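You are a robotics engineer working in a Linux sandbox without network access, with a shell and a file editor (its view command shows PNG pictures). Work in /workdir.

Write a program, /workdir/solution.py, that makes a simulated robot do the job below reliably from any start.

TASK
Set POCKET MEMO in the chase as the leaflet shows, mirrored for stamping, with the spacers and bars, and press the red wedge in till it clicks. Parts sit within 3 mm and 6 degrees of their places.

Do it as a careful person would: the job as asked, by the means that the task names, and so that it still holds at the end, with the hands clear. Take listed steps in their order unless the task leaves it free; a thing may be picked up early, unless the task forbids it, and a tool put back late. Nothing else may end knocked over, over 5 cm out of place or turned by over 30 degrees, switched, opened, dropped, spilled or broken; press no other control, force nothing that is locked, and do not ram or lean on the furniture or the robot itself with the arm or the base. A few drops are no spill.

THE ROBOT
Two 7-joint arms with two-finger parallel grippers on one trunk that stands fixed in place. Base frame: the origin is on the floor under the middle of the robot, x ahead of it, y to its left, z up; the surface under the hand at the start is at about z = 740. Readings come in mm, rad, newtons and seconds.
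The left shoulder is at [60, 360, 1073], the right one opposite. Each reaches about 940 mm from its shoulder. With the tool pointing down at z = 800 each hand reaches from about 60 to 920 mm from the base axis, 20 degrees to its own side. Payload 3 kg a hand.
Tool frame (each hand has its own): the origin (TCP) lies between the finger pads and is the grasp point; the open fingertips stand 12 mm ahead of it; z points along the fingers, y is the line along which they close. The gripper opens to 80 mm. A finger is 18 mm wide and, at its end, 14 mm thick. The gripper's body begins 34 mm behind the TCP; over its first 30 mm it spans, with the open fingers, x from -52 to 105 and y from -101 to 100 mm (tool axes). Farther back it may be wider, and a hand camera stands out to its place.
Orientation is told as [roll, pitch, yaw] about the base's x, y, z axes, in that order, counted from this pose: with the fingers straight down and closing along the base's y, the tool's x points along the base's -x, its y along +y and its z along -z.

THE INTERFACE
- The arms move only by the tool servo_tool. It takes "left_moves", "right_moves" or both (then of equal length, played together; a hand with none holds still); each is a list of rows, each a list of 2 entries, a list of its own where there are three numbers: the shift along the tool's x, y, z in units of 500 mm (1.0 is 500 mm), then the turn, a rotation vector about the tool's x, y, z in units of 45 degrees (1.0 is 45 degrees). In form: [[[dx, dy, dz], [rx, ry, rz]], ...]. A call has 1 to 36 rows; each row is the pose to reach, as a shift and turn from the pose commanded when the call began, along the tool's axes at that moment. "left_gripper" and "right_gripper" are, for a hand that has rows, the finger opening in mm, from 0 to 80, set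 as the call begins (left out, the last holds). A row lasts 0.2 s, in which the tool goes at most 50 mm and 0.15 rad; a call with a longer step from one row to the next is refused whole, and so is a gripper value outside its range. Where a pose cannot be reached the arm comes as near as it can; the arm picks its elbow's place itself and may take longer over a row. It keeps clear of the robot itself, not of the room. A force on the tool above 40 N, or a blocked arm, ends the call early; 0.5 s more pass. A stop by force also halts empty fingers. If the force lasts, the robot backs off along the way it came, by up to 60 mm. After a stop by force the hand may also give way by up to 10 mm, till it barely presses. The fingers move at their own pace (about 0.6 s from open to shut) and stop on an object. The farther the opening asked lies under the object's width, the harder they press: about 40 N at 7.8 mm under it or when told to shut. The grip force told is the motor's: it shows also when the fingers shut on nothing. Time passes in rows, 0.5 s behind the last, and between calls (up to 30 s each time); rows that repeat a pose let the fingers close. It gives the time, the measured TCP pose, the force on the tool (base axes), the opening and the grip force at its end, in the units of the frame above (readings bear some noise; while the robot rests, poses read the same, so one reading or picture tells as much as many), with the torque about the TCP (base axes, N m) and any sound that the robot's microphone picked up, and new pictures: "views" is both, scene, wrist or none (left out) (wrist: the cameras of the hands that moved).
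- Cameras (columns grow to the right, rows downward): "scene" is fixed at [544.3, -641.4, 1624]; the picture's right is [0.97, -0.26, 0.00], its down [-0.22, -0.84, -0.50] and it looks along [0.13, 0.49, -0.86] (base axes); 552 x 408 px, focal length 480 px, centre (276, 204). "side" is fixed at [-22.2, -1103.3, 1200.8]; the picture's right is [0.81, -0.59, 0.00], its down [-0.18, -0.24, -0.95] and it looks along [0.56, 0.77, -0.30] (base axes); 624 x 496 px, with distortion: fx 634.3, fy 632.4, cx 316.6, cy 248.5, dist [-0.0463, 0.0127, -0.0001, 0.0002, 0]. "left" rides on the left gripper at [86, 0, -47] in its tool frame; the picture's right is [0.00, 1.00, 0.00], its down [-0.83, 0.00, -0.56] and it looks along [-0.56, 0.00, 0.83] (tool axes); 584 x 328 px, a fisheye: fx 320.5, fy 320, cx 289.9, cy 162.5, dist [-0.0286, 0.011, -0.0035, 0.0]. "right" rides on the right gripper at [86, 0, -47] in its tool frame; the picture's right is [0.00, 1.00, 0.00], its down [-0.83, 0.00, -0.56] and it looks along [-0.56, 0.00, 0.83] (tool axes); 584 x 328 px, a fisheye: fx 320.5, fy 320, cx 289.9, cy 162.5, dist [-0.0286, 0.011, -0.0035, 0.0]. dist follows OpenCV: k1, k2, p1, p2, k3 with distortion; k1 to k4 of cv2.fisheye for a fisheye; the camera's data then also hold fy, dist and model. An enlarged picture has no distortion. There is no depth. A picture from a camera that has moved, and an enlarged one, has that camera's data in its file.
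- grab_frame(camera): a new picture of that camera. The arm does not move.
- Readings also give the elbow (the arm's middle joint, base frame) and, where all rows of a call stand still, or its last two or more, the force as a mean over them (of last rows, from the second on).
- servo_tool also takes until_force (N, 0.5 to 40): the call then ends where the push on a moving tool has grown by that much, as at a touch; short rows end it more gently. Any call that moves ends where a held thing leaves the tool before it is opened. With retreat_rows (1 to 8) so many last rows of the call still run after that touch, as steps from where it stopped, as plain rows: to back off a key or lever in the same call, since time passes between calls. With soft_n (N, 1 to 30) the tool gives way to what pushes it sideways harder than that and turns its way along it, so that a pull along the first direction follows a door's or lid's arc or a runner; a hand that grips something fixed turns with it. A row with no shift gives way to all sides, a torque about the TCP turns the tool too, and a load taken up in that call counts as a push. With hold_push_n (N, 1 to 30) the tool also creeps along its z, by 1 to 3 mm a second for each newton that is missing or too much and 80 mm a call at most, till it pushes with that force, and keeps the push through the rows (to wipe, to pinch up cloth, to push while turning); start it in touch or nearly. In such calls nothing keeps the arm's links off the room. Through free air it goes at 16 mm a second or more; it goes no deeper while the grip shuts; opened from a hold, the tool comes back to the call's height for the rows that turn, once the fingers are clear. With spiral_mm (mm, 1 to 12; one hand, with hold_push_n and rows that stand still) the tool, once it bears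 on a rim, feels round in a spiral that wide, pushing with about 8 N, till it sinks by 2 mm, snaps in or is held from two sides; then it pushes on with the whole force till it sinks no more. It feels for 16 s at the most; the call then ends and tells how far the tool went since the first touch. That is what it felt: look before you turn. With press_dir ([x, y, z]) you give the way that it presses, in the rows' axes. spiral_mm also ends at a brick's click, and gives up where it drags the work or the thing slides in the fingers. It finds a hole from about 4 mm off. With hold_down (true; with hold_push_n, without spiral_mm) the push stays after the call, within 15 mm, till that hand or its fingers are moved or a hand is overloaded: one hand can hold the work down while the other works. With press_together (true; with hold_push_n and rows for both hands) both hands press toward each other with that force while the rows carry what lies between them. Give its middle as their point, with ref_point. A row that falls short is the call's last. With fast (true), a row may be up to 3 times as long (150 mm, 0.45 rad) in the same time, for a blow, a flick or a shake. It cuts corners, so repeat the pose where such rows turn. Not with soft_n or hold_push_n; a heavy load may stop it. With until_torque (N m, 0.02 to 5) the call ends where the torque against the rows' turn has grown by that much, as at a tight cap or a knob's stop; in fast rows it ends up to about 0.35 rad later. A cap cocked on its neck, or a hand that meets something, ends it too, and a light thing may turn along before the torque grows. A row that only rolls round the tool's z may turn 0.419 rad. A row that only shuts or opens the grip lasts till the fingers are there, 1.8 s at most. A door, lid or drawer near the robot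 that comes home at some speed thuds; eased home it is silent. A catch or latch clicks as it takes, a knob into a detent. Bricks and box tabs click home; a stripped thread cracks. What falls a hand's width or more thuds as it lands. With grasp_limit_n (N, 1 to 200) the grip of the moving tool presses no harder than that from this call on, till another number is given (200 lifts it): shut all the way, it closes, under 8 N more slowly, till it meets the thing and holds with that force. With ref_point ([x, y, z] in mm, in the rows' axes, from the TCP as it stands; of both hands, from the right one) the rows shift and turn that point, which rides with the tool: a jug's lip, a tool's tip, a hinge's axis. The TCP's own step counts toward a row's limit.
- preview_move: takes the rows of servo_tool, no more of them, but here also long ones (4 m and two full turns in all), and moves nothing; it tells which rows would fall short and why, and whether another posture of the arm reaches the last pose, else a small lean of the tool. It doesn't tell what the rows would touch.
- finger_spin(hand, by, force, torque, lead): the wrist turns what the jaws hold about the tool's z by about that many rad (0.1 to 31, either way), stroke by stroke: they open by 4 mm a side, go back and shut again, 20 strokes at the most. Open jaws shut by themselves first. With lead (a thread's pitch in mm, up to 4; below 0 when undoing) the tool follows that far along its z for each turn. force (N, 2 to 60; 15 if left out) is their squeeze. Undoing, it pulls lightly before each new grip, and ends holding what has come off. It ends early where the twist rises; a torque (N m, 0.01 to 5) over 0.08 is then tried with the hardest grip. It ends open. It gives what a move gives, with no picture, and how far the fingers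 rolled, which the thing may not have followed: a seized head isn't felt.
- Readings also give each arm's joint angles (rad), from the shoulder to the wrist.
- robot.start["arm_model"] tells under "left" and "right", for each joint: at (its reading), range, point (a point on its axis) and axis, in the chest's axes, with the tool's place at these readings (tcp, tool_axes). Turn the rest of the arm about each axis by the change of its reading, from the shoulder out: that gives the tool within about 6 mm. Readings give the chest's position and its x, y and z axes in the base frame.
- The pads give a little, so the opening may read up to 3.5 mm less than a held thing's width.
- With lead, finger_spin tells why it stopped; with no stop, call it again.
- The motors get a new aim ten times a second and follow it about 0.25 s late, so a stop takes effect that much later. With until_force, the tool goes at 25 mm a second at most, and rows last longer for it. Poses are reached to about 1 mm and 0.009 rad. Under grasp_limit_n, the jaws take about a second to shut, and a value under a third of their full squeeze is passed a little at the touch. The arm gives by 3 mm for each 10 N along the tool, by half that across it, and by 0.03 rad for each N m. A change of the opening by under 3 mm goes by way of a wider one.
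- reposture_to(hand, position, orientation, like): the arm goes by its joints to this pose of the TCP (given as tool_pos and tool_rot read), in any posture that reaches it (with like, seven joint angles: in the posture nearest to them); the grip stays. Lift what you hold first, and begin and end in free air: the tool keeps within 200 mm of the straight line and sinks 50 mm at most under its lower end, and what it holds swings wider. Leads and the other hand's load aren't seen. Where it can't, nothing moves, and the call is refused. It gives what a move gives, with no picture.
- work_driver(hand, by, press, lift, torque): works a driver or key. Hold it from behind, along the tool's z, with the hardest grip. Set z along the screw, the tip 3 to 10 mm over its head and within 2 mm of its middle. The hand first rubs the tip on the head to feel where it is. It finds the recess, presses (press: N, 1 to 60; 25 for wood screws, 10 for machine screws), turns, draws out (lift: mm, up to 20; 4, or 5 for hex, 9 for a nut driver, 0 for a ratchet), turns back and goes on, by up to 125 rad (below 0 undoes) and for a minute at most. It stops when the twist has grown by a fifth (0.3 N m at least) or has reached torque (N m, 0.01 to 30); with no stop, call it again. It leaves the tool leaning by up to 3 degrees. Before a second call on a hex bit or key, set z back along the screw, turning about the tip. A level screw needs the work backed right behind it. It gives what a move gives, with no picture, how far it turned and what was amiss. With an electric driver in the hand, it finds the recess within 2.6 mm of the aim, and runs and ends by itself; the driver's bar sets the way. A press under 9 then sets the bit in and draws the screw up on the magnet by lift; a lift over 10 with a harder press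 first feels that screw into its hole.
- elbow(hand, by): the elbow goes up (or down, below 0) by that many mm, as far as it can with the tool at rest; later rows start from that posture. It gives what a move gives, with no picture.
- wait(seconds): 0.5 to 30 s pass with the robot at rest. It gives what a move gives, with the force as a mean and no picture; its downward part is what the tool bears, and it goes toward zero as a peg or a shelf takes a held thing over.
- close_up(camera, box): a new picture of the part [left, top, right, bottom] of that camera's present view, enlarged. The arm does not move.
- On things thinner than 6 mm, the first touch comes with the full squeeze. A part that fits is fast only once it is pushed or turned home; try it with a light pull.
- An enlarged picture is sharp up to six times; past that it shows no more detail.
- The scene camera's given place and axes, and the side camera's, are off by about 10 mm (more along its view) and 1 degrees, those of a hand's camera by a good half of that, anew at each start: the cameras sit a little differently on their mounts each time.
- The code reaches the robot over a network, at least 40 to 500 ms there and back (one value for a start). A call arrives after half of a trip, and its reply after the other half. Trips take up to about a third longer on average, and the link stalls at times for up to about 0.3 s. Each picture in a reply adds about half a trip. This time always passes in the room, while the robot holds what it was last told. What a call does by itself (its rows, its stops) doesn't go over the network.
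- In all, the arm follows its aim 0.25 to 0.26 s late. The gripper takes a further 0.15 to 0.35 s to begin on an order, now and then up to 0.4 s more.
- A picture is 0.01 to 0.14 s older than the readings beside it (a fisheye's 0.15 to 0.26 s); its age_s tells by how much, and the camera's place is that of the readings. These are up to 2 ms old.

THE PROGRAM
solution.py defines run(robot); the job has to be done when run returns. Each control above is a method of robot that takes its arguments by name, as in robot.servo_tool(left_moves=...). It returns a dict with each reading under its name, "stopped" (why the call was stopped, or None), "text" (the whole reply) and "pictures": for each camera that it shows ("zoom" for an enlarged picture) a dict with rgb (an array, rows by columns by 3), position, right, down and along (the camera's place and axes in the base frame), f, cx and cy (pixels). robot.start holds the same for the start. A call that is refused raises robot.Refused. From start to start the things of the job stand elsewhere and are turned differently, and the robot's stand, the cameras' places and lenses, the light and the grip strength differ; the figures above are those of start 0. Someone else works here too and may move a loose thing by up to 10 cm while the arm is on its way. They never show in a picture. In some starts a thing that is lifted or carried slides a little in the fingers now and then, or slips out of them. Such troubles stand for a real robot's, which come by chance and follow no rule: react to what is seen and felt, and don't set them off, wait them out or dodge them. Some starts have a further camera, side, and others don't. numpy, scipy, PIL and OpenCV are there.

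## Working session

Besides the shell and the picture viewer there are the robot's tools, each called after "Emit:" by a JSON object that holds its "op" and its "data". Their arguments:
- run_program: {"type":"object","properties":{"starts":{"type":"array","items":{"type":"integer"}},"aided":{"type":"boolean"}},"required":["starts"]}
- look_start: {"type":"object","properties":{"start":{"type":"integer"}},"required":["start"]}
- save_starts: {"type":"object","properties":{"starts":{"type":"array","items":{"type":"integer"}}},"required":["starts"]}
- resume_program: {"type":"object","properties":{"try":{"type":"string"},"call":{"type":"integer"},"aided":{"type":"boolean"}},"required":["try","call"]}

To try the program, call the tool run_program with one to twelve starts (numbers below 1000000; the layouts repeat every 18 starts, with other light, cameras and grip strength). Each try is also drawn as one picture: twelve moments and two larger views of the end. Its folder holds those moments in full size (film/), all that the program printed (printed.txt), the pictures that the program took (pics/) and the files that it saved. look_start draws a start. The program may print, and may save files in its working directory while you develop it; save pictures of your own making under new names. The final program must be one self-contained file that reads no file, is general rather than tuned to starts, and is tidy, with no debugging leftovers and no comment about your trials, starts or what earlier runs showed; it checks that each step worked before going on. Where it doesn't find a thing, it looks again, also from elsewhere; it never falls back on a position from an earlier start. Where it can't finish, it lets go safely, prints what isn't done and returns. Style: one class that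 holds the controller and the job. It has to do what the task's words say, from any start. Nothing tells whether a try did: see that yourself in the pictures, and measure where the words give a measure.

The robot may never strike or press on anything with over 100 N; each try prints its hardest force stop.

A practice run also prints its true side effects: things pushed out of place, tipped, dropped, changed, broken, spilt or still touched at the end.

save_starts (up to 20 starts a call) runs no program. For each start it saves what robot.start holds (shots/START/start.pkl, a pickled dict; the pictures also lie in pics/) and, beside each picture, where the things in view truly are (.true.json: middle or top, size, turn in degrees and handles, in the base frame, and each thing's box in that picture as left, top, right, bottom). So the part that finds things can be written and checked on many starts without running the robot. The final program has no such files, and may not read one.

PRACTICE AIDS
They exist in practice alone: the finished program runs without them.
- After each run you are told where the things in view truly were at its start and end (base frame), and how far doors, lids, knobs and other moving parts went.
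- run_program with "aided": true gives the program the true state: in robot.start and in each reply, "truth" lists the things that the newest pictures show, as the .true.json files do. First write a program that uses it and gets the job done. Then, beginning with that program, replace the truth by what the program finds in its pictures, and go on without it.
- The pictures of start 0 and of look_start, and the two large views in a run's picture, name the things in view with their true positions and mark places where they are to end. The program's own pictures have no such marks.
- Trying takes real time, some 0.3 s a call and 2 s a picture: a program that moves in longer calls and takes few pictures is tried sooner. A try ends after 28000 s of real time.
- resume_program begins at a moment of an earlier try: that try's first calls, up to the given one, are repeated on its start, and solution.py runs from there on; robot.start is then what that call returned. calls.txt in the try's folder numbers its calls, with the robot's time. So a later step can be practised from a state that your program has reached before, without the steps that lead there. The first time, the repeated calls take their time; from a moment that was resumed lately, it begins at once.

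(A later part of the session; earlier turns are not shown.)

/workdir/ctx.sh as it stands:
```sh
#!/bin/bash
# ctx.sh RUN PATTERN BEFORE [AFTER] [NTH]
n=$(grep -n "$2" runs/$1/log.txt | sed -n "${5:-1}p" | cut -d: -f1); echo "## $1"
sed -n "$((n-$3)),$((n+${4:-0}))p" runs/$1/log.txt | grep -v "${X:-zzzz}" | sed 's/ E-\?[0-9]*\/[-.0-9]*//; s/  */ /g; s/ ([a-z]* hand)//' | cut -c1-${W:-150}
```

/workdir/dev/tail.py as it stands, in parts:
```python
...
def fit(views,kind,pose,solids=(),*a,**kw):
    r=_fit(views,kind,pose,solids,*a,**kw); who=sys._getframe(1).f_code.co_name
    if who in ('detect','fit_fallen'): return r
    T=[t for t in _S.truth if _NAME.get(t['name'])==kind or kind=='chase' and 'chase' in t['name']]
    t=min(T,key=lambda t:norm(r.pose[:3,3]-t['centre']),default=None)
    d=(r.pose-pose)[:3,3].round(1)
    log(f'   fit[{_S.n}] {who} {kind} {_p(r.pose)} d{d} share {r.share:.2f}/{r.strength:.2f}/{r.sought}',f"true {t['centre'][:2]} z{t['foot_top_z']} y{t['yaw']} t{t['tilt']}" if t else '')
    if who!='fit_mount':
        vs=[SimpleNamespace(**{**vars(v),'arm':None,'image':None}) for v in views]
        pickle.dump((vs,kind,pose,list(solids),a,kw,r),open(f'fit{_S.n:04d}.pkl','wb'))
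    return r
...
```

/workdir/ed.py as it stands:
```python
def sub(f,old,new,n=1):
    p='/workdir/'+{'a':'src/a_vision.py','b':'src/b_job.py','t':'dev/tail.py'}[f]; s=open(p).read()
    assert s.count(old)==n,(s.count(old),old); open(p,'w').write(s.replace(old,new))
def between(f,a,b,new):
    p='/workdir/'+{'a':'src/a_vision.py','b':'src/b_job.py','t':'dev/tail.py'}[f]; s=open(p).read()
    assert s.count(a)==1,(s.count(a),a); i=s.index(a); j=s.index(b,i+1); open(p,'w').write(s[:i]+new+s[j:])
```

```bash
cd /workdir && python3 - <<'E'
from ed import *
sub('t',"    if who in ('detect','fit_fallen'): return r","    if who=='fit_in_chase': who=sys._getframe(2).f_code.co_name\n    if who in ('detect','fit_fallen','proofread'): return r")
E
./ctx.sh 035_start40 "has slid" 3; X="refit\|take" ./ctx.sh 035_start40 "too early" 10;  X="take" ./ctx.sh 035_start44 "met some" 7; X="refit\|take" ./ctx.sh 035_start44 "too early" 10; X="refit\|push" ./ctx.sh 035_start49 "does not" 24
```

```text
## 035_start40
[125] t275 r take (724.1 -321.9 771.0 y28.2 p-0.4 r-0.0) e[-0. 0.1 0.6] F[0.1, 0.7, 0.8] w21.3 
[126] t278 r steer (651.5 -152.4 818.2 y90.1 p0.0 r0.0) e[ 0.4 -0.3 -1.1] F[-0.3, 0.4, -0.6] w21.3 
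 fit[127] view_held O (651.8 -157.5 803.6 y-89.7 p2.9 r0.1) d[-0.1 -2.2 2.5] share 0.56/0.31/63 true [652.0, -156.0] z[789.0, 813.0] y90.0 t0
!! Trying again: the O has slid in the fingers.
## 035_start40
[146] t317 r steer (651.7 -151.8 818.2 y90.1 p0.0 r0.0) e[1.8 1.5 0.5] F[-0.1, -0.1, -0.8] w21.3 
 fit[147] view_held O (653.2 -154.0 804.1 y-90.1 p1.8 r0.4) d[-0.3 -1.1 1.1] share 0.68/0.40/59 true [653.0, -153.0] z[791.0, 815.0] y90.0 t1
[149] t320 r set_sort (648.4 -145.5 801.4 y90.0 p2.1 r0.3) e[ 0.9 -0.2 0.1] F[0.0, 0.1, -0.2] w21.3 
[150] t321 r set_sort (648.4 -145.5 801.4 y90.0 p2.1 r0.3) e[-0.2 -0.1 -0.3] F[-0.8, -0.5, -0.8] w21.3 
[151] t324 r set_sort (648.4 -145.5 775.7 y90.0 p2.1 r0.3) e[-0.3 0.1 0.4] F[-0.2, 0.6, 0.3] w21.3 STOP row 11: touch
[152] t326 r feel (648.4 -156.0 776.6 y90.0 p2.1 r0.3) e[ 0.2 9.1 -0.4] F[0.7, -0.7, -0.3] w21.3 STOP row 5: touch
[153] t327 r feel (648.4 -156.0 776.6 y90.0 p2.1 r0.3) e[ 0.2 9.1 -0.4] F[0.1, -0.3, 0.0] w21.3 STOP row 2: touch
!! Trying again: the O came to rest too early.
## 035_start44
 fit[377] view_held E (661.3 -41.9 802.9 y-89.8 p-0.3 r-0.2) d[0.1 0.2 0.8] share 0.95/0.64/61 true [661.0, -41.0] z[791.0, 814.0] y-90.0 t0
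 fit[378] refit_chase chase (669.6 -30.3 747.5 y-90.0 p-0.0 r-0.0) d[-0.2 -0. -0. ] share 0.86/0.53/77 true [677.0, -30.0] z[740.0, 759.0] y-90.0 t0
 fit[378] refit_chase chase (669.6 -30.3 747.5 y-90.0 p-0.0 r-0.0) d[-0.2 -0. -0. ] share 0.86/0.53/77 true [677.0, -30.0] z[740.0, 759.0] y-90.0 t0
[379] t672 l set_sort (653.9 -28.6 800.6 y-90.0 p0.7 r0.1) e[-1.3 -0.4 0. ] F[0.0, -0.2, -1.2] w21.4 
[380] t673 l set_sort (653.9 -28.6 800.6 y-90.0 p0.7 r0.1) e[ 0.1 0.3 -1.2] F[0.0, -0.4, -1.6] w21.1 
[381] t674 l set_sort (653.9 -28.6 800.6 y-90.0 p0.7 r0.1) e[-0. 0.4 -0.3] F[-0.5, 0.4, -0.2] w21.1 
[382] t677 l set_sort (653.9 -28.6 775.2 y-90.0 p0.7 r0.1) e[1.8 0. 2.9] F[0.5, 0.3, -0.4] w21.1 STOP row 11: touch
!! Trying again: the E met something on its way into the chase.
## 035_start44
[448] t788 l steer (663.3 -20.8 818.3 y-89.7 p0.0 r0.0) e[ 0.1 -0.2 1.8] F[0.2, -0.3, -1.7] w21.8 
 fit[449] view_held M (663.5 -21.9 804.9 y-89.7 p-0.2 r0.1) d[0.1 0.1 0.6] share 0.85/0.64/65 true [663.0, -21.0] z[793.0, 816.0] y-90.0 t0
[451] t790 l set_sort (654.0 -15.9 800.8 y-89.5 p0.2 r0.1) e[-0.4 -0. 1.1] F[-0.2, 0.0, -1.2] w21.8 
[452] t791 l set_sort (654.0 -15.9 800.8 y-89.5 p0.2 r0.1) e[0.2 0.2 0.3] F[-0.3, -0.2, -0.9] w21.8 
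[453] t794 l set_sort (654.0 -15.9 775.1 y-89.5 p0.2 r0.1) e[ 0.9 -0.8 0.2] F[-0.8, -0.3, -0.1] w21.8 
[454] t795 l feel (654.1 -26.4 775.1 y-89.5 p0.2 r0.1) e[0.6 9.5 0.2] F[-1.0, -0.1, -0.3] w21.8 STOP row 3: touch
[455] t796 l feel (654.1 -26.4 775.1 y-89.5 p0.2 r0.1) e[0.5 8.3 0.2] F[0.5, 0.6, 0.3] w21.8 STOP row 5: touch
!! Trying again: the M came to rest too early.
## 035_start49
[319] t697 r release (554.5 -122.6 776.0 y89.9 p0.7 r-0.1) e[-0.8 -0.6 -0.2] F[0.6, -0.1, 0.7] w27.8 
[320] t699 r release (554.5 -122.6 788.4 y89.9 p0.7 r-0.1) e[-0.4 -1.1 -0.8] F[-0.9, -0.8, 0.6] w27.8 
[321] t700 r steer (525.5 -123.1 790.4 y89.8 p0.0 r0.0) e[-0.2 0.4 -0.1] F[0.6, 0.2, 0.0] w0.0 
[325] t711 r steer (570.2 -49.8 851.8 y90.0 p14.0 r0.0) e[-0.6 0.5 0.2] F[0.6, 0.1, 0.1] w79.2 
 fit[327] fit_in_chase spacer (563.4 -122.7 756.9 y-90.1 p0.0 r-0.0) d[-0.1 0.5 -0. ] share 1.00/0.91/18 true [564.0, -123.0] z[748.0, 765.0] y90.0 t0
 fit[327] fit_in_chase spacer (563.4 -122.7 756.9 y-90.1 p0.0 r0.0) d[-0.1 0.5 -0. ] share 1.00/0.91/18 true [564.0, -123.0] z[748.0, 765.0] y90.0 t0
 fit[327] fit_in_chase spacer (563.4 -122.7 756.9 y-90.1 p0.0 r0.0) d[ 5.9 0.5 -0. ] share 1.00/0.91/18 true [564.0, -123.0] z[748.0, 765.0] y90.0 t0
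 SLOT spacer (-1.1 0.0 -0.0 y0.2 p0.0 r-0.0) ('vs true', [-0.6, 0.3], 90.0, 0, [748.0, 765.0])
[328] t716 r steer (558.5 -104.5 790.4 y89.7 p0.0 r0.0) e[0.2 0.5 0.8] F[0.4, -0.2, 0.0] w0.1 
[332] t725 r steer (570.3 -50.4 851.8 y89.7 p14.0 r-0.0) e[1.1 1.7 1.2] F[0.7, 0.4, 0.1] w79.7 
 fit[334] fit_in_chase spacer (563.8 -123.5 756.9 y-90.2 p0.0 r-0.0) d[ 0.3 0.3 -0. ] share 0.67/0.57/18 true [563.0, -121.0] z[748.0, 765.0] y90.0 t0
 fit[334] fit_in_chase spacer (563.8 -121.0 756.9 y-90.4 p-0.0 r-0.0) d[ 0.4 2.8 -0. ] share 1.00/0.89/18 true [563.0, -121.0] z[748.0, 765.0] y90.0 t
 fit[334] fit_in_chase spacer (563.8 -121.0 756.9 y-90.4 p0.0 r-0.0) d[ 6.3 2.8 -0. ] share 1.00/0.89/18 true [563.0, -121.0] z[748.0, 765.0] y90.0 t0
 SLOT spacer (-2.9 -0.2 -0.0 y-0.2 p-0.0 r-0.0) ('vs true', [0.8, -0.0], 90.0, 0, [748.0, 765.0])
!! Trying again: the spacer does not sit in its place.
```

```bash
cd /workdir && cat src/b_job.py | sed -n 1,480p
```

```text
# ---------------------------------------------------------------- the job

def lay_out():
    """The place of each part in the chase, in the order of the leaflet's steps."""
    slots, back, behind = [], INNER_DEPTH / 2, WALL_HEIGHT
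    for line in LINES:
        right = (INNER_WIDTH if len(line) > 1 else SIZE[line[0]][0]) / 2
        for index, kind in enumerate(line):
            width, depth, height = SIZE[kind]
            slots.append(SimpleNamespace(kind=kind, pose=frame((right - width / 2, back - depth / 2, height / 2)),
                                         first=index == 0, last=index == len(line) - 1, behind=behind, filled=None))
            right -= width
        back, behind = back - depth, height
    return slots


def setting_grips(slot):
    """Poses of the tool, in the part's frame, that leave room for the fingers at the slot."""
    width, _, height = SIZE[slot.kind]
    top = height / 2 + TIP
    if slot.kind == "wedge":
        return [hand_pose((0, -2, top - 10), np.pi / 2)]
    if slot.kind == "wide bar":
        return [hand_pose((0, 0, top - 9), yaw) for yaw in (0, np.pi)]
    if slot.kind == "narrow bar":  # by the end that lies beside a low spacer
        return [hand_pose((np.cos(yaw) * width / 2, 0, top - 6), yaw) for yaw in (0, np.pi)]
    aside = 0 if slot.first else width / 2 - PAD_HALF_WIDTH - (0.4 * width if slot.last else 3)
    return [hand_pose((aside, 0, top - (7.5 if slot.kind in GLYPH else 6)), yaw) for yaw in (0, np.pi)]


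def likenesses(kind, pose):
    """The poses in which a part looks and serves the same, the most upright first."""
    turns = [frame()]
    if kind == "O" or kind not in GLYPH:
        turns.append(frame(yaw=np.pi))
    if kind not in GLYPH:
        turns += [frame(pitch=np.pi), frame(roll=np.pi)]
    return sorted((pose @ turn for turn in turns), key=lambda other: -round(other[2, 2], 3))


def rested(kind, pose):
    """The pose shifted to stand over the origin, touching the level of it."""
    return nudged(pose, extent(kind, pose)[2] / 2 * UP - pose[:3, 3])


def squared(pose):
    """A part's pose in the tool's frame, once the fingers have centred it and turned it flat to their pads."""
    pinched = pose[:3, abs(pose[1, :3]).argmax()]
    turn = np.cross(pinched * np.sign(pinched[1]), (0, 1, 0))
    return nudged(pose, np.r_[0, -pose[1, 3], 0, turn / np.sinc(np.arcsin(norm(turn)) / np.pi)])


def shifting_grips(kind, pose):
    """Poses of the tool, in the frame of a part that lies anyhow, that would hold it; with a cost, the least first."""
    size, grips = np.array(SIZE[kind]), []
    axes = [axis for axis in range(3) if abs(pose[2, axis]) < 0.55 and size[axis] < 60]
    for axis, way, askew, tilt in product(axes, (-1, 1), range(-36, 37, 12), range(-30, 51, 5)):
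        across = way * pose[:3, axis]
        if askew and abs(tilt) < 20:  # closing askew of the faces is only for reaching far
            continue
        level = frame(pose[:3, 3], heading(across) + (askew - 90) * DEG, roll=np.arcsin(across[2]))
        length, width, height = extent(kind, inv(level) @ pose)
        grip = inv(pose) @ level @ hand_pose((0, 0, 0), tilt=tilt * DEG) @ frame((0, 0, -TIP))
        for depth, slide in product((3, 6, 9, 12), np.linspace(-1, 1, 9)):
            moved = nudged(grip, (level[:3, :3] @ (slide * length / 2, 0, height / 2 - depth)) @ pose[:3, :3])
            area = 4 * (abs(apply(moved, PAD_POINTS)) < size / 2).all(1).sum()
            if area > 45 and width < 66 and not (askew and abs(slide) * length > 6):
                cost = abs(askew) + abs(tilt) / 4 + abs(slide) * length / 5 + 1500 / area
                cost += 12 * (axis == 2 and kind in GLYPH)
                # Where the hand has no room over the part, one finger can sweep it in from the side.
                sides = (0, -1, 1) if abs(slide) * length < 6 and depth > 6 else (0,)
                grips += [(cost + 35 * abs(side), moved @ frame((0, side * (71 - width) / 2, 0))) for side in sides]
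    return sorted(grips, key=lambda grip: grip[0])


def ways_down(kind, grip, turns):
    """How a gripped part can be left within so many quarter turns of upright.

    Gives the index of its resting, and its pose as it is let go, leaning where the hand needs that.
    """
    hand = apply(grip, np.r_[finger_points(30), BODY_POINTS])
    for index, rest in enumerate(RESTINGS):
        tool = rest @ grip
        uprightness = rest[2, 2] if kind in GLYPH else abs(rest[2, 2])
        if uprightness < 0.5 - turns or abs(tool[2, 1]) > 0.1 or tool[2, 2] > -0.2:
            continue
        for angle in -np.sign(tool[2, 0]) * np.arange(0, 25, 4) * DEG:
            lean = rested(kind, nudged(rest, np.r_[0, 0, 0, angle * tool[:3, 1]]))
            heights = apply(lean, hand)[:, 2]
            if heights.min() > 1.2 and heights[-len(BODY_POINTS):].min() > 6:
                yield index, lean
                break


class Typesetter:
    def __init__(self, robot):
        self.robot = robot
        self.now = robot.start
        self.arms = [SimpleNamespace(name=name, side=side, shoulder=np.array([60, 360 * side, 1073.0]), mount=MOUNT,
                                     resting=False, held=None)
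                     for name, side in (("right", -1), ("left", 1))]
        for arm in self.arms:
            arm.aim = self.tool(arm)
        self.table = TABLE_GUESS
        self.chase = self.leaflet = None
        self.galleys, self.parts = [], []
        self.snags = []  # places where the fingers met something unseen
        self.fall = None  # where the part in work was last, if it may have toppled
        self.slots = lay_out()
        self.clicked = False

    # ------------------------------------------------------------ moving

    def reading(self, arm, name):
        return np.array(self.now[f"{arm.name}_{name}"], float)

    def tool(self, arm):
        return hand_pose(self.reading(arm, "tool_pos"), *self.reading(arm, "tool_rot")[::-1])

    def mid_yaw(self, arm, position):
        """The hand's yaw with the last joint in the middle of its range."""
        return heading(position - arm.shoulder) - arm.side * 45 * DEG

    def angles(self, arm, pose):
        """Yaw, tilt and roll of a tool pose, the yaw on the turn that the wrist can make."""
        roll, tilt, yaw = Rotation.from_matrix((pose @ FINGERS_DOWN)[:3, :3]).as_euler("xyz")
        middle = self.mid_yaw(arm, pose[:3, 3])
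        return np.array([middle + wrap(yaw - middle), tilt, roll])

    def wrist(self, arm, pose):
        flange = pose[:3, 3] - WRIST_BACK * pose[:3, 2]
        outward = flange - arm.shoulder
        outward -= (outward @ pose[:3, 2]) * pose[:3, 2]
        return flange - WRIST_ASIDE * outward / norm(outward), outward

    def reaches(self, arm, pose, spare=0.0):
        wrist, outward = self.wrist(arm, pose)
        twist = wrap(heading(-outward @ pose[:3, :3]) + arm.side * 45 * DEG)
        return (380 + spare < norm(wrist - arm.shoulder) < ARM_LENGTH - spare
                and abs(twist) < (153 - spare / 2) * DEG and arm.side * pose[1, 3] > -230)

    def path(self, arm, start, goal, step):
        one, other = self.angles(arm, start), self.angles(arm, goal)
        shift = goal[:3, 3] - start[:3, 3]
        count = int(max(norm(shift) / step, norm(other - one) / min(0.13, 0.02 * step))) + 1
        return [hand_pose(start[:3, 3] + shift * k / count, *one + (other - one) * k / count)
                for k in range(1, count + 1)]

    def move(self, arm, *goals, step=35.0, opening=None, settle=0, **options):
        """Goes through the goals at step mm a row; tells whether the hand went all the way."""
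        poses = [arm.aim]
        for goal in goals:
            poses += self.path(arm, poses[-1], goal, step)
        poses = poses[1:] + poses[-1:] * settle
        if opening is not None:
            options[f"{arm.name}_gripper"] = float(np.clip(opening, 0, 80))
        arm.resting = False
        for first in range(0, len(poses), 36):
            batch = poses[first:first + 36]
            rows = [[(row[:3, 3] / 500).tolist(), (Rotation.from_matrix(row[:3, :3]).as_rotvec() / (45 * DEG)).tolist()]
                    for row in inv(arm.aim) @ batch]
            self.now = self.robot.servo_tool(**{f"{arm.name}_moves": rows}, **options)
            error = self.tool(arm)[:3, 3] - batch[-1][:3, 3]
            if self.now["stopped"] or "short" in self.now["text"] or norm(error) > 15:
                arm.aim = self.tool(arm)
                return False
            # Rows count from the robot's own aim, which is known only roughly after a stop.
            arm.aim = nudged(batch[-1], error * (0.3 if settle and step > 10 else 0))
        return True

    def trim(self, arm, goal, step=12.0):
        """Goes to a pose, and makes up for what the friction in the joints leaves of the way."""
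        for _ in range(4):
            self.move(arm, goal, step=step, settle=1)
            error = (self.tool(arm) - goal)[:3, 3]
            if abs(error).max() < 0.75 or norm(self.reading(arm, "ft_force")) > 4:
                break
            arm.aim, step = nudged(goal, 0.7 * error), 1.5

    def lifted(self, pose, height=CARRY_HEIGHT):
        """A pose of the tool, raised so that the fingers and what they hold pass over the other parts."""
        rises = [0, self.table + height - pose[2, 3]]
        for held in filter(None, (arm.held for arm in self.arms)):
            part = pose @ held.pose
            rises.append(self.table + 40 + extent(held.kind, part)[2] / 2 - part[2, 3])
        return nudged(pose, max(rises) * UP)

    def travel(self, arm, goal, opening=None):
        """Takes the hand to a pose in free air, with the other arm out of the way and the elbow upright."""
        for other in self.arms:
            swivelled = abs(self.reading(other, "joint angles")[2]) > 0.9 and not other.held
            if not other.resting and (other is not arm or swivelled):
                self.park(other)
        self.steer(arm, goal, opening)

    def steer(self, arm, goal, opening=None):
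        """Goes to a pose over the parts and round the leaflet."""
        def drawn_back(pose):
            away = self.leaflet[:3, 1] if self.leaflet is not None else np.zeros(3)
            ahead = (pose[:3, 3] - self.leaflet[:3, 3]) @ away + 170 if away.any() else 0
            return nudged(pose, 20 * UP - away * max(ahead, 40))

        def room_along(route):
            poses = [pose for one, other in zip(route, route[1:]) for pose in self.path(arm, one, other, 25)]
            return min(self.room(arm, poses, width, solids).min(), 8) - 50 * sum(
                not self.reaches(arm, pose, -5) for pose in poses)

        start, solids = self.lifted(arm.aim), self.solids()
        width = max(self.reading(arm, "gripper_width"), opening or 0)
        ways = [[], [drawn_back(start)], [drawn_back(goal)], [drawn_back(start), drawn_back(goal)]]
        route = max(([start, *way, goal] for way in ways), key=room_along)
        if not self.move(arm, *route, step=25 if arm.held else 42, opening=opening, settle=3):
            raise LookupError(f"the {arm.name} hand was stopped on its way")

    def park(self, arm):
        """Draws an arm back, in a posture that keeps its elbow over the shoulder."""
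        outward = (arm.aim[:3, 3] - arm.shoulder) * (1, 1, 0)
        self.steer(arm, self.lifted(nudged(arm.aim, outward * min(0, 580 / norm(outward) - 1)), 240))
        rest = arm.shoulder + (320, 30 * arm.side, 7)
        self.now = self.robot.reposture_to(hand=arm.name, position=rest.tolist(), orientation=[0, 0, 0],
                                           like=[0, -0.75, 0, 2.7, 0, 1.2, 0])
        arm.aim, arm.resting = self.tool(arm), True

    # ------------------------------------------------------------ what stands in the way

    def fixtures(self):
        solids = []
        for galley, quarter in product(self.galleys, range(4)):
            rim = galley @ frame(yaw=quarter * np.pi / 2) @ frame((GALLEY_WIDTH / 2 - 2, 0, GALLEY_RIM / 2))
            solids.append((rim, (6, GALLEY_WIDTH, GALLEY_RIM)))
        if self.chase is not None:
            solids += placed(self.chase, model("chase").solids) + self.forme()
        return solids + self.leaflet_solids()

    def leaflet_solids(self):
        if self.leaflet is None:
            return []
        slab = self.leaflet @ frame(roll=LEAFLET_SLOPE) @ frame((0, LEAFLET_LENGTH / 2, -60))
        return [(slab, (LEAFLET_WIDTH + 16, LEAFLET_LENGTH, 124))]

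    def forme(self):
        return [(self.chase @ slot.filled, SIZE[slot.kind]) for slot in self.slots if slot.filled is not None]

    def loose_solids(self, but=None):
        return [(part.pose, np.add(SIZE[part.kind], 2 * RELIEF * UP)) for part in self.parts
                if part.score > 0.5 and (but is None or norm((part.pose - but.pose)[:3, 3]) > 12)]

    def solids(self, but=None):
        ground = [(frame((0, 0, self.table - 100)), (4000, 4000, 200))]
        ground += [(galley, (GALLEY_WIDTH, GALLEY_WIDTH, 2 * GALLEY_FLOOR)) for galley in self.galleys]
        return ground + self.fixtures() + self.loose_solids(but)

    def room(self, arm, poses, opening, solids):
        """The room to spare round the hand, for each of several poses."""
        fingers = finger_points(opening)
        points = np.array([[*apply(pose, np.r_[fingers, BODY_POINTS]), self.wrist(arm, pose)[0]] for pose in poses])
        return (clearance(points, solids) - np.r_[[0] * len(fingers), [5] * len(BODY_POINTS), 75]).min(1)

    def in_chase(self, point):
        return (abs(apply(inv(self.chase), point)[:2]) < (INNER_WIDTH / 2, INNER_DEPTH / 2)).all()

    def support(self, point):
        """The height of the surface under a point."""
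        if self.in_chase(point):
            return self.chase[2, 3]
        on_galley = any((abs(apply(inv(galley), point)[:2]) < GALLEY_WIDTH / 2).all() for galley in self.galleys)
        return self.table + GALLEY_FLOOR * on_galley

    # ------------------------------------------------------------ looking

    def picture(self, arm, target=None, half=None):
        """An enlarged picture from the hand's camera: of half mm round a target, or as wide as can be."""
        middle, radius = np.array([290.0, 164.0]), 164.0
        if target is not None:
            sight = apply(inv(self.tool(arm) @ arm.mount), target)
            radius = np.clip(320 * half / norm(sight), 50, 164)
            middle = middle + 320 * np.arctan2(norm(sight[:2]), sight[2]) * sight[:2] / (norm(sight[:2]) + 1e-6)
            middle = np.clip(middle, radius, np.array([584, 328]) - radius)
        box = [round(edge) for edge in (*(middle.round() - int(radius)), *(middle.round() + int(radius)))]
        shot = self.robot.close_up(camera=arm.name, box=box)["pictures"]["zoom"]
        tool = self.tool(arm)
        axes = Rotation.from_matrix(np.transpose([shot["right"], shot["down"], shot["along"]])).as_matrix()
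        tool[:3, :3] = axes @ MOUNT[:3, :3].T
        return SimpleNamespace(arm=arm, tool=tool, camera=tool @ arm.mount, focal=shot["f"],
                               centre=np.array([shot["cx"], shot["cy"]]),
                               image=cv2.GaussianBlur(np.float32(shot["rgb"]), (0, 0), 0.8),
                               fingers=placed(tool, finger_solids(self.reading(arm, "gripper_width"))))

    def viewpoint(self, arm, target, distance, yaw, tilt=28 * DEG, pull=1.0):
        """A free pose of the hand with the target in sight, turned about as asked."""
        def at(turn, lean):
            pose = hand_pose(target, turn, lean)
            return pose @ frame(distance * np.array([0.47, 0, -0.883]) - MOUNT[:3, 3])

        choices = product(yaw + np.arange(-180, 180, 20) * DEG, np.arange(-35, 36, 7) * DEG)
        solids = self.solids()
        for choice in sorted(choices, key=lambda c: pull * abs(c[0] - yaw) + abs(c[1] - tilt)):
            pose = at(*choice)
            if self.reaches(arm, pose, 20) and self.room(arm, [pose], 80, solids)[0] > 15:
                return pose
        raise LookupError("there is no place to look from")

    def overview(self, shift=(0, 0)):
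        """Pictures of the whole table from above."""
        views = []
        for arm, columns in zip(self.arms, ((-520, -290, -60), (170, 400))):
            rows = [(450, 34), (590, 24), (660, 5)]
            for y in columns:
                for x, tilt in rows:
                    camera = (x + shift[0], y + shift[1], self.table + 390)
                    pose = hand_pose(camera, 0, tilt * DEG) @ frame(-MOUNT[:3, 3])
                    while pose[0, 3] > 450 and not self.reaches(arm, pose, 15):
                        pose[0, 3] -= 10
                    self.travel(arm, pose, opening=80)
                    views.append(self.picture(arm))
                rows.reverse()
        return views

    def mosaic(self, views, height):
        centre = np.array([700, -50, height])
        tops = np.array([top_view(view, centre, 660, 3) for view in views])
        return np.ma.median(np.ma.masked_invalid(tops), axis=0).filled(np.nan), centre, 3

    def calibrate(self, arm):
        """Finds how the camera sits on the hand from views of the chase, and feels for the chase's floor."""
        middle = self.chase[:3, 3]
        across = heading(self.chase[:, 1]) - arm.side * 90 * DEG
        views = []
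        for aside in (-100, 100):
            self.travel(arm, self.viewpoint(arm, middle + (-60, -aside * arm.side, 0), 290, 0.0, 7 * DEG), 80)
            views.append(self.picture(arm, middle, 105))
        for yaw, tilt, distance in ((0, 0, 170), (across, -10, 170), (across, 25, 190), (2 * across, 25, 220)):
            self.travel(arm, self.viewpoint(arm, middle, distance, yaw, tilt * DEG, pull=3))
            views.append(self.picture(arm, middle, 100))
        mount, found = fit_mount(views, MOUNT, self.chase)
        if found.share < ENOUGH:
            raise LookupError(f"the {arm.name} camera does not make out the chase")
        self.chase = found.pose
        above = hand_pose(self.chase[:3, 3] + (TIP + 9) * UP, across)
        if not self.reaches(arm, above):
            above = hand_pose(above[:3, 3] + (-20, 25 * arm.side, 0), across)
        self.travel(arm, self.lifted(above), opening=0)
        self.move(arm, above, step=12, settle=2)
        if self.move(arm, nudged(above, -20 * UP), step=1, until_force=3):
            raise LookupError("the floor of the chase was not felt")
        self.move(arm, step=1, settle=6, hold_push_n=4)
        arm.aim = self.tool(arm)
        floor = arm.aim[2, 3] - TIP
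        arm.mount, found = fit_mount(views, mount, self.chase, floor)
        self.chase, self.table = found.pose, floor - FLOOR_HEIGHT
        self.move(arm, self.lifted(arm.aim), step=12)

    def get_bearings(self, attempt):
        views = self.overview(np.multiply(attempt, (-20, 25)))
        # The tab and the leaflet face away from the setter.
        self.chase = find_chase(*self.mosaic(views, self.table + 10), np.arange(-132, -45, 3) * DEG)
        if self.chase is None:
            raise LookupError("the chase is not in sight")
        self.leaflet = find_leaflet(*self.mosaic(views, self.table), self.chase)
        for arm in self.arms[::-1]:
            self.calibrate(arm)
        for view in views:
            view.camera = view.tool @ view.arm.mount
        self.leaflet = find_leaflet(*self.mosaic(views, self.table), self.chase)
        self.galleys = [nudged(pose, -5 * UP) for pose in find_galleys(*self.mosaic(views, self.table + 5))]
        self.take_stock(views)

    def standing(self, view, kind, face, rest=0):
        """The pose of a part in one of its restings whose top face shows there."""
        relief = RELIEF * (rest == 0)
        height = extent(kind, RESTINGS[rest])[2]
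        top = along_sight(view, face[:3, 3], self.support(face[:3, 3]) + height + relief)
        return frame(top - (height / 2 + relief) * UP, heading(face[:, 0])) @ RESTINGS[rest]

    def detect(self, view, centre, half):
        """Whatever looks like a loose part in one view."""
        def in_the_open(pose, solids):
            points = pose[:3, 3] + np.array([0 * UP, (self.support(pose[:3, 3]) + 4 - pose[2, 3]) * UP])
            return (clearance(points, solids).min() > 2
                    and not hidden(points, view.camera[:3, 3], self.leaflet_solids()).any())

        parts, solids = [], self.fixtures()
        for score, letter, face in find_types(view, centre, half, self.table):
            pose = self.standing(view, letter, face)
            if in_the_open(pose, self.forme()):
                parts.append(SimpleNamespace(kind=letter, pose=pose, score=score))
                solids.append((pose, np.add(SIZE[letter], 6)))
        for kind in sorted({slot.kind for slot in self.open_slots()} - set(GLYPH)):
            hits = [(score, self.standing(view, kind, face, rest))
                    for score, rest, face in find_blocks(view, centre, half, self.table, kind) if score > 0.25]
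            for score, pose in [hit for hit in hits if in_the_open(hit[1], solids)][:5]:
                found = fit([view], kind, pose, solids, reach=3)
                parts.append(SimpleNamespace(kind=kind, pose=found.pose, score=score * (0.3 + 0.7 * found.share)))
        return parts

    def note(self, parts):
        """Keeps the best of the sightings that share a place."""
        self.parts = []
        for part in sorted(parts, key=lambda part: -part.score - (part.kind in GLYPH)):
            rivals = [(other.pose, SIZE[other.kind]) for other in self.parts]
            if clearance(part.pose[:3, 3], rivals) > 1.5:
                self.parts.append(part)

    def take_stock(self, views):
        self.note([part for view in views for part in
                   self.detect(view, along_sight(view, apply(view.camera, UP), self.table), 260)])

    def glance(self, place, but=None):
        """Takes a picture of a place with the handier arm, and notes the parts round it (but those of one kind)."""
        arm = min(self.arms, key=lambda arm: norm(place - arm.shoulder) + 90 * arm.resting)
        self.travel(arm, self.viewpoint(arm, place, 200, self.angles(arm, arm.aim)[0], pull=0.15), opening=80)
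        view = self.picture(arm, place, 130)
        self.note([part for part in self.detect(view, place, 125) if part.kind != but]
                  + [part for part in self.parts if part.kind == but or norm(part.pose[:3, 3] - place) > 45])
        return view

    def examine(self, part):
        """Looks closely at a part; gives it as it lies now, or None."""
        place, part.score = part.pose[:3, 3], 0.0
        arm = self.glance(place).arm
        near = [other for other in self.parts if other.kind == part.kind and norm(other.pose[:3, 3] - place) < 45]
        if not near:
            return None
        part, half = near[0], max(SIZE[part.kind]) / 2 + 20
        views = [self.picture(arm, part.pose[:3, 3], half)]
        beside = [arm.aim @ frame(shift) for shift in ((0, 70, 0), (0, -70, 0), (70, 0, -20), (-70, 0, -20))]
        self.travel(arm, max(beside, key=lambda pose: 100 * self.reaches(arm, pose, 10)
                             + min(15, self.room(arm, [pose], 80, self.solids())[0])))
        views.append(self.picture(arm, part.pose[:3, 3], half))
        found = self.recognise(views, part)
        if found.share < ENOUGH:
            part.score = 0.0
            return None
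        part.pose, part.score = found.pose, 1.0
        return part

    def recognise(self, views, part):
        """Fits a part to close views; a block is tried on each face that it may lie on."""
        turns = [frame()] if part.kind in GLYPH else swaps(part.kind)
        foot = frame((*part.pose[:2, 3], self.support(part.pose[:3, 3])))
        solids = self.fixtures() + self.loose_solids(part)
        fits = [fit(views, part.kind, foot @ rested(part.kind, part.pose @ turn), solids, slack=(1, 0.004))
                for turn in turns]
        return max(fits, key=lambda found: found.strength + 0.04 * abs(found.pose[2, 2]))

    def study(self, kind, guess):
        """Looks at a part from all round to see how it lies; gives the part, or None."""
        place, views = guess[:3, 3], []
        arm = min(self.arms, key=lambda arm: norm(place - arm.shoulder))
        for yaw in self.mid_yaw(arm, place) + np.array([-120, -40, 40, 120]) * DEG:
            self.travel(arm, self.viewpoint(arm, place, 185, yaw, -7 * DEG, pull=3), opening=80)
            views.append(self.picture(arm, place, 75))
        solids = [solid for solid in self.solids() if clearance(place, [solid]) < 40 + max(SIZE[kind]) / 2]
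        found = fit_fallen(views, kind, guess, self.support(place), solids)
        if found.share < ENOUGH or clearance(found.pose[:3, 3], solids) < 3:
            return None
        self.fall = found.pose
        return SimpleNamespace(kind=kind, pose=found.pose, score=1.0)

    def hunt(self, kind, views):
        """Studies what shows in the views, is not accounted for and might be that part, toppled or not."""
        hits, known = [], self.forme() + self.loose_solids() + placed(self.chase, model("chase").solids[1:2])
        for view in views:
            centre = along_sight(view, apply(view.camera, UP), self.table)
            half = 0.6 * norm(centre - view.camera[:3, 3])
            seen = find_blocks(view, centre, half, self.table, kind)
            seen += [(score, 0, face) for score, letter, face in find_types(view, centre, half, self.table)
                     if letter == kind]
            for score, rest, face in seen:
                pose = self.standing(view, kind, face, rest)
                if not hidden(pose[None, :3, 3], view.camera[:3, 3], self.leaflet_solids())[0]:
                    hits.append((score * (1 if clearance(pose[:3, 3], known) > 4 else 0.2), rest, pose))
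        if self.fall is not None:
            hits = [(score / (1 + norm((pose - self.fall)[:2, 3]) / 200), rest, pose) for score, rest, pose in hits]
            hard_to_spot = extent(kind, self.fall)[2] > 40 or self.in_chase(self.fall[:3, 3])
            hits.append((1.0 if hard_to_spot else 0.2, None, self.fall))
        guesses = distinct(sorted(hits, key=lambda hit: -hit[0]), 14)[:3]
        return next(filter(None, (self.study(kind, pose) for _, _, pose in guesses)), None)
```

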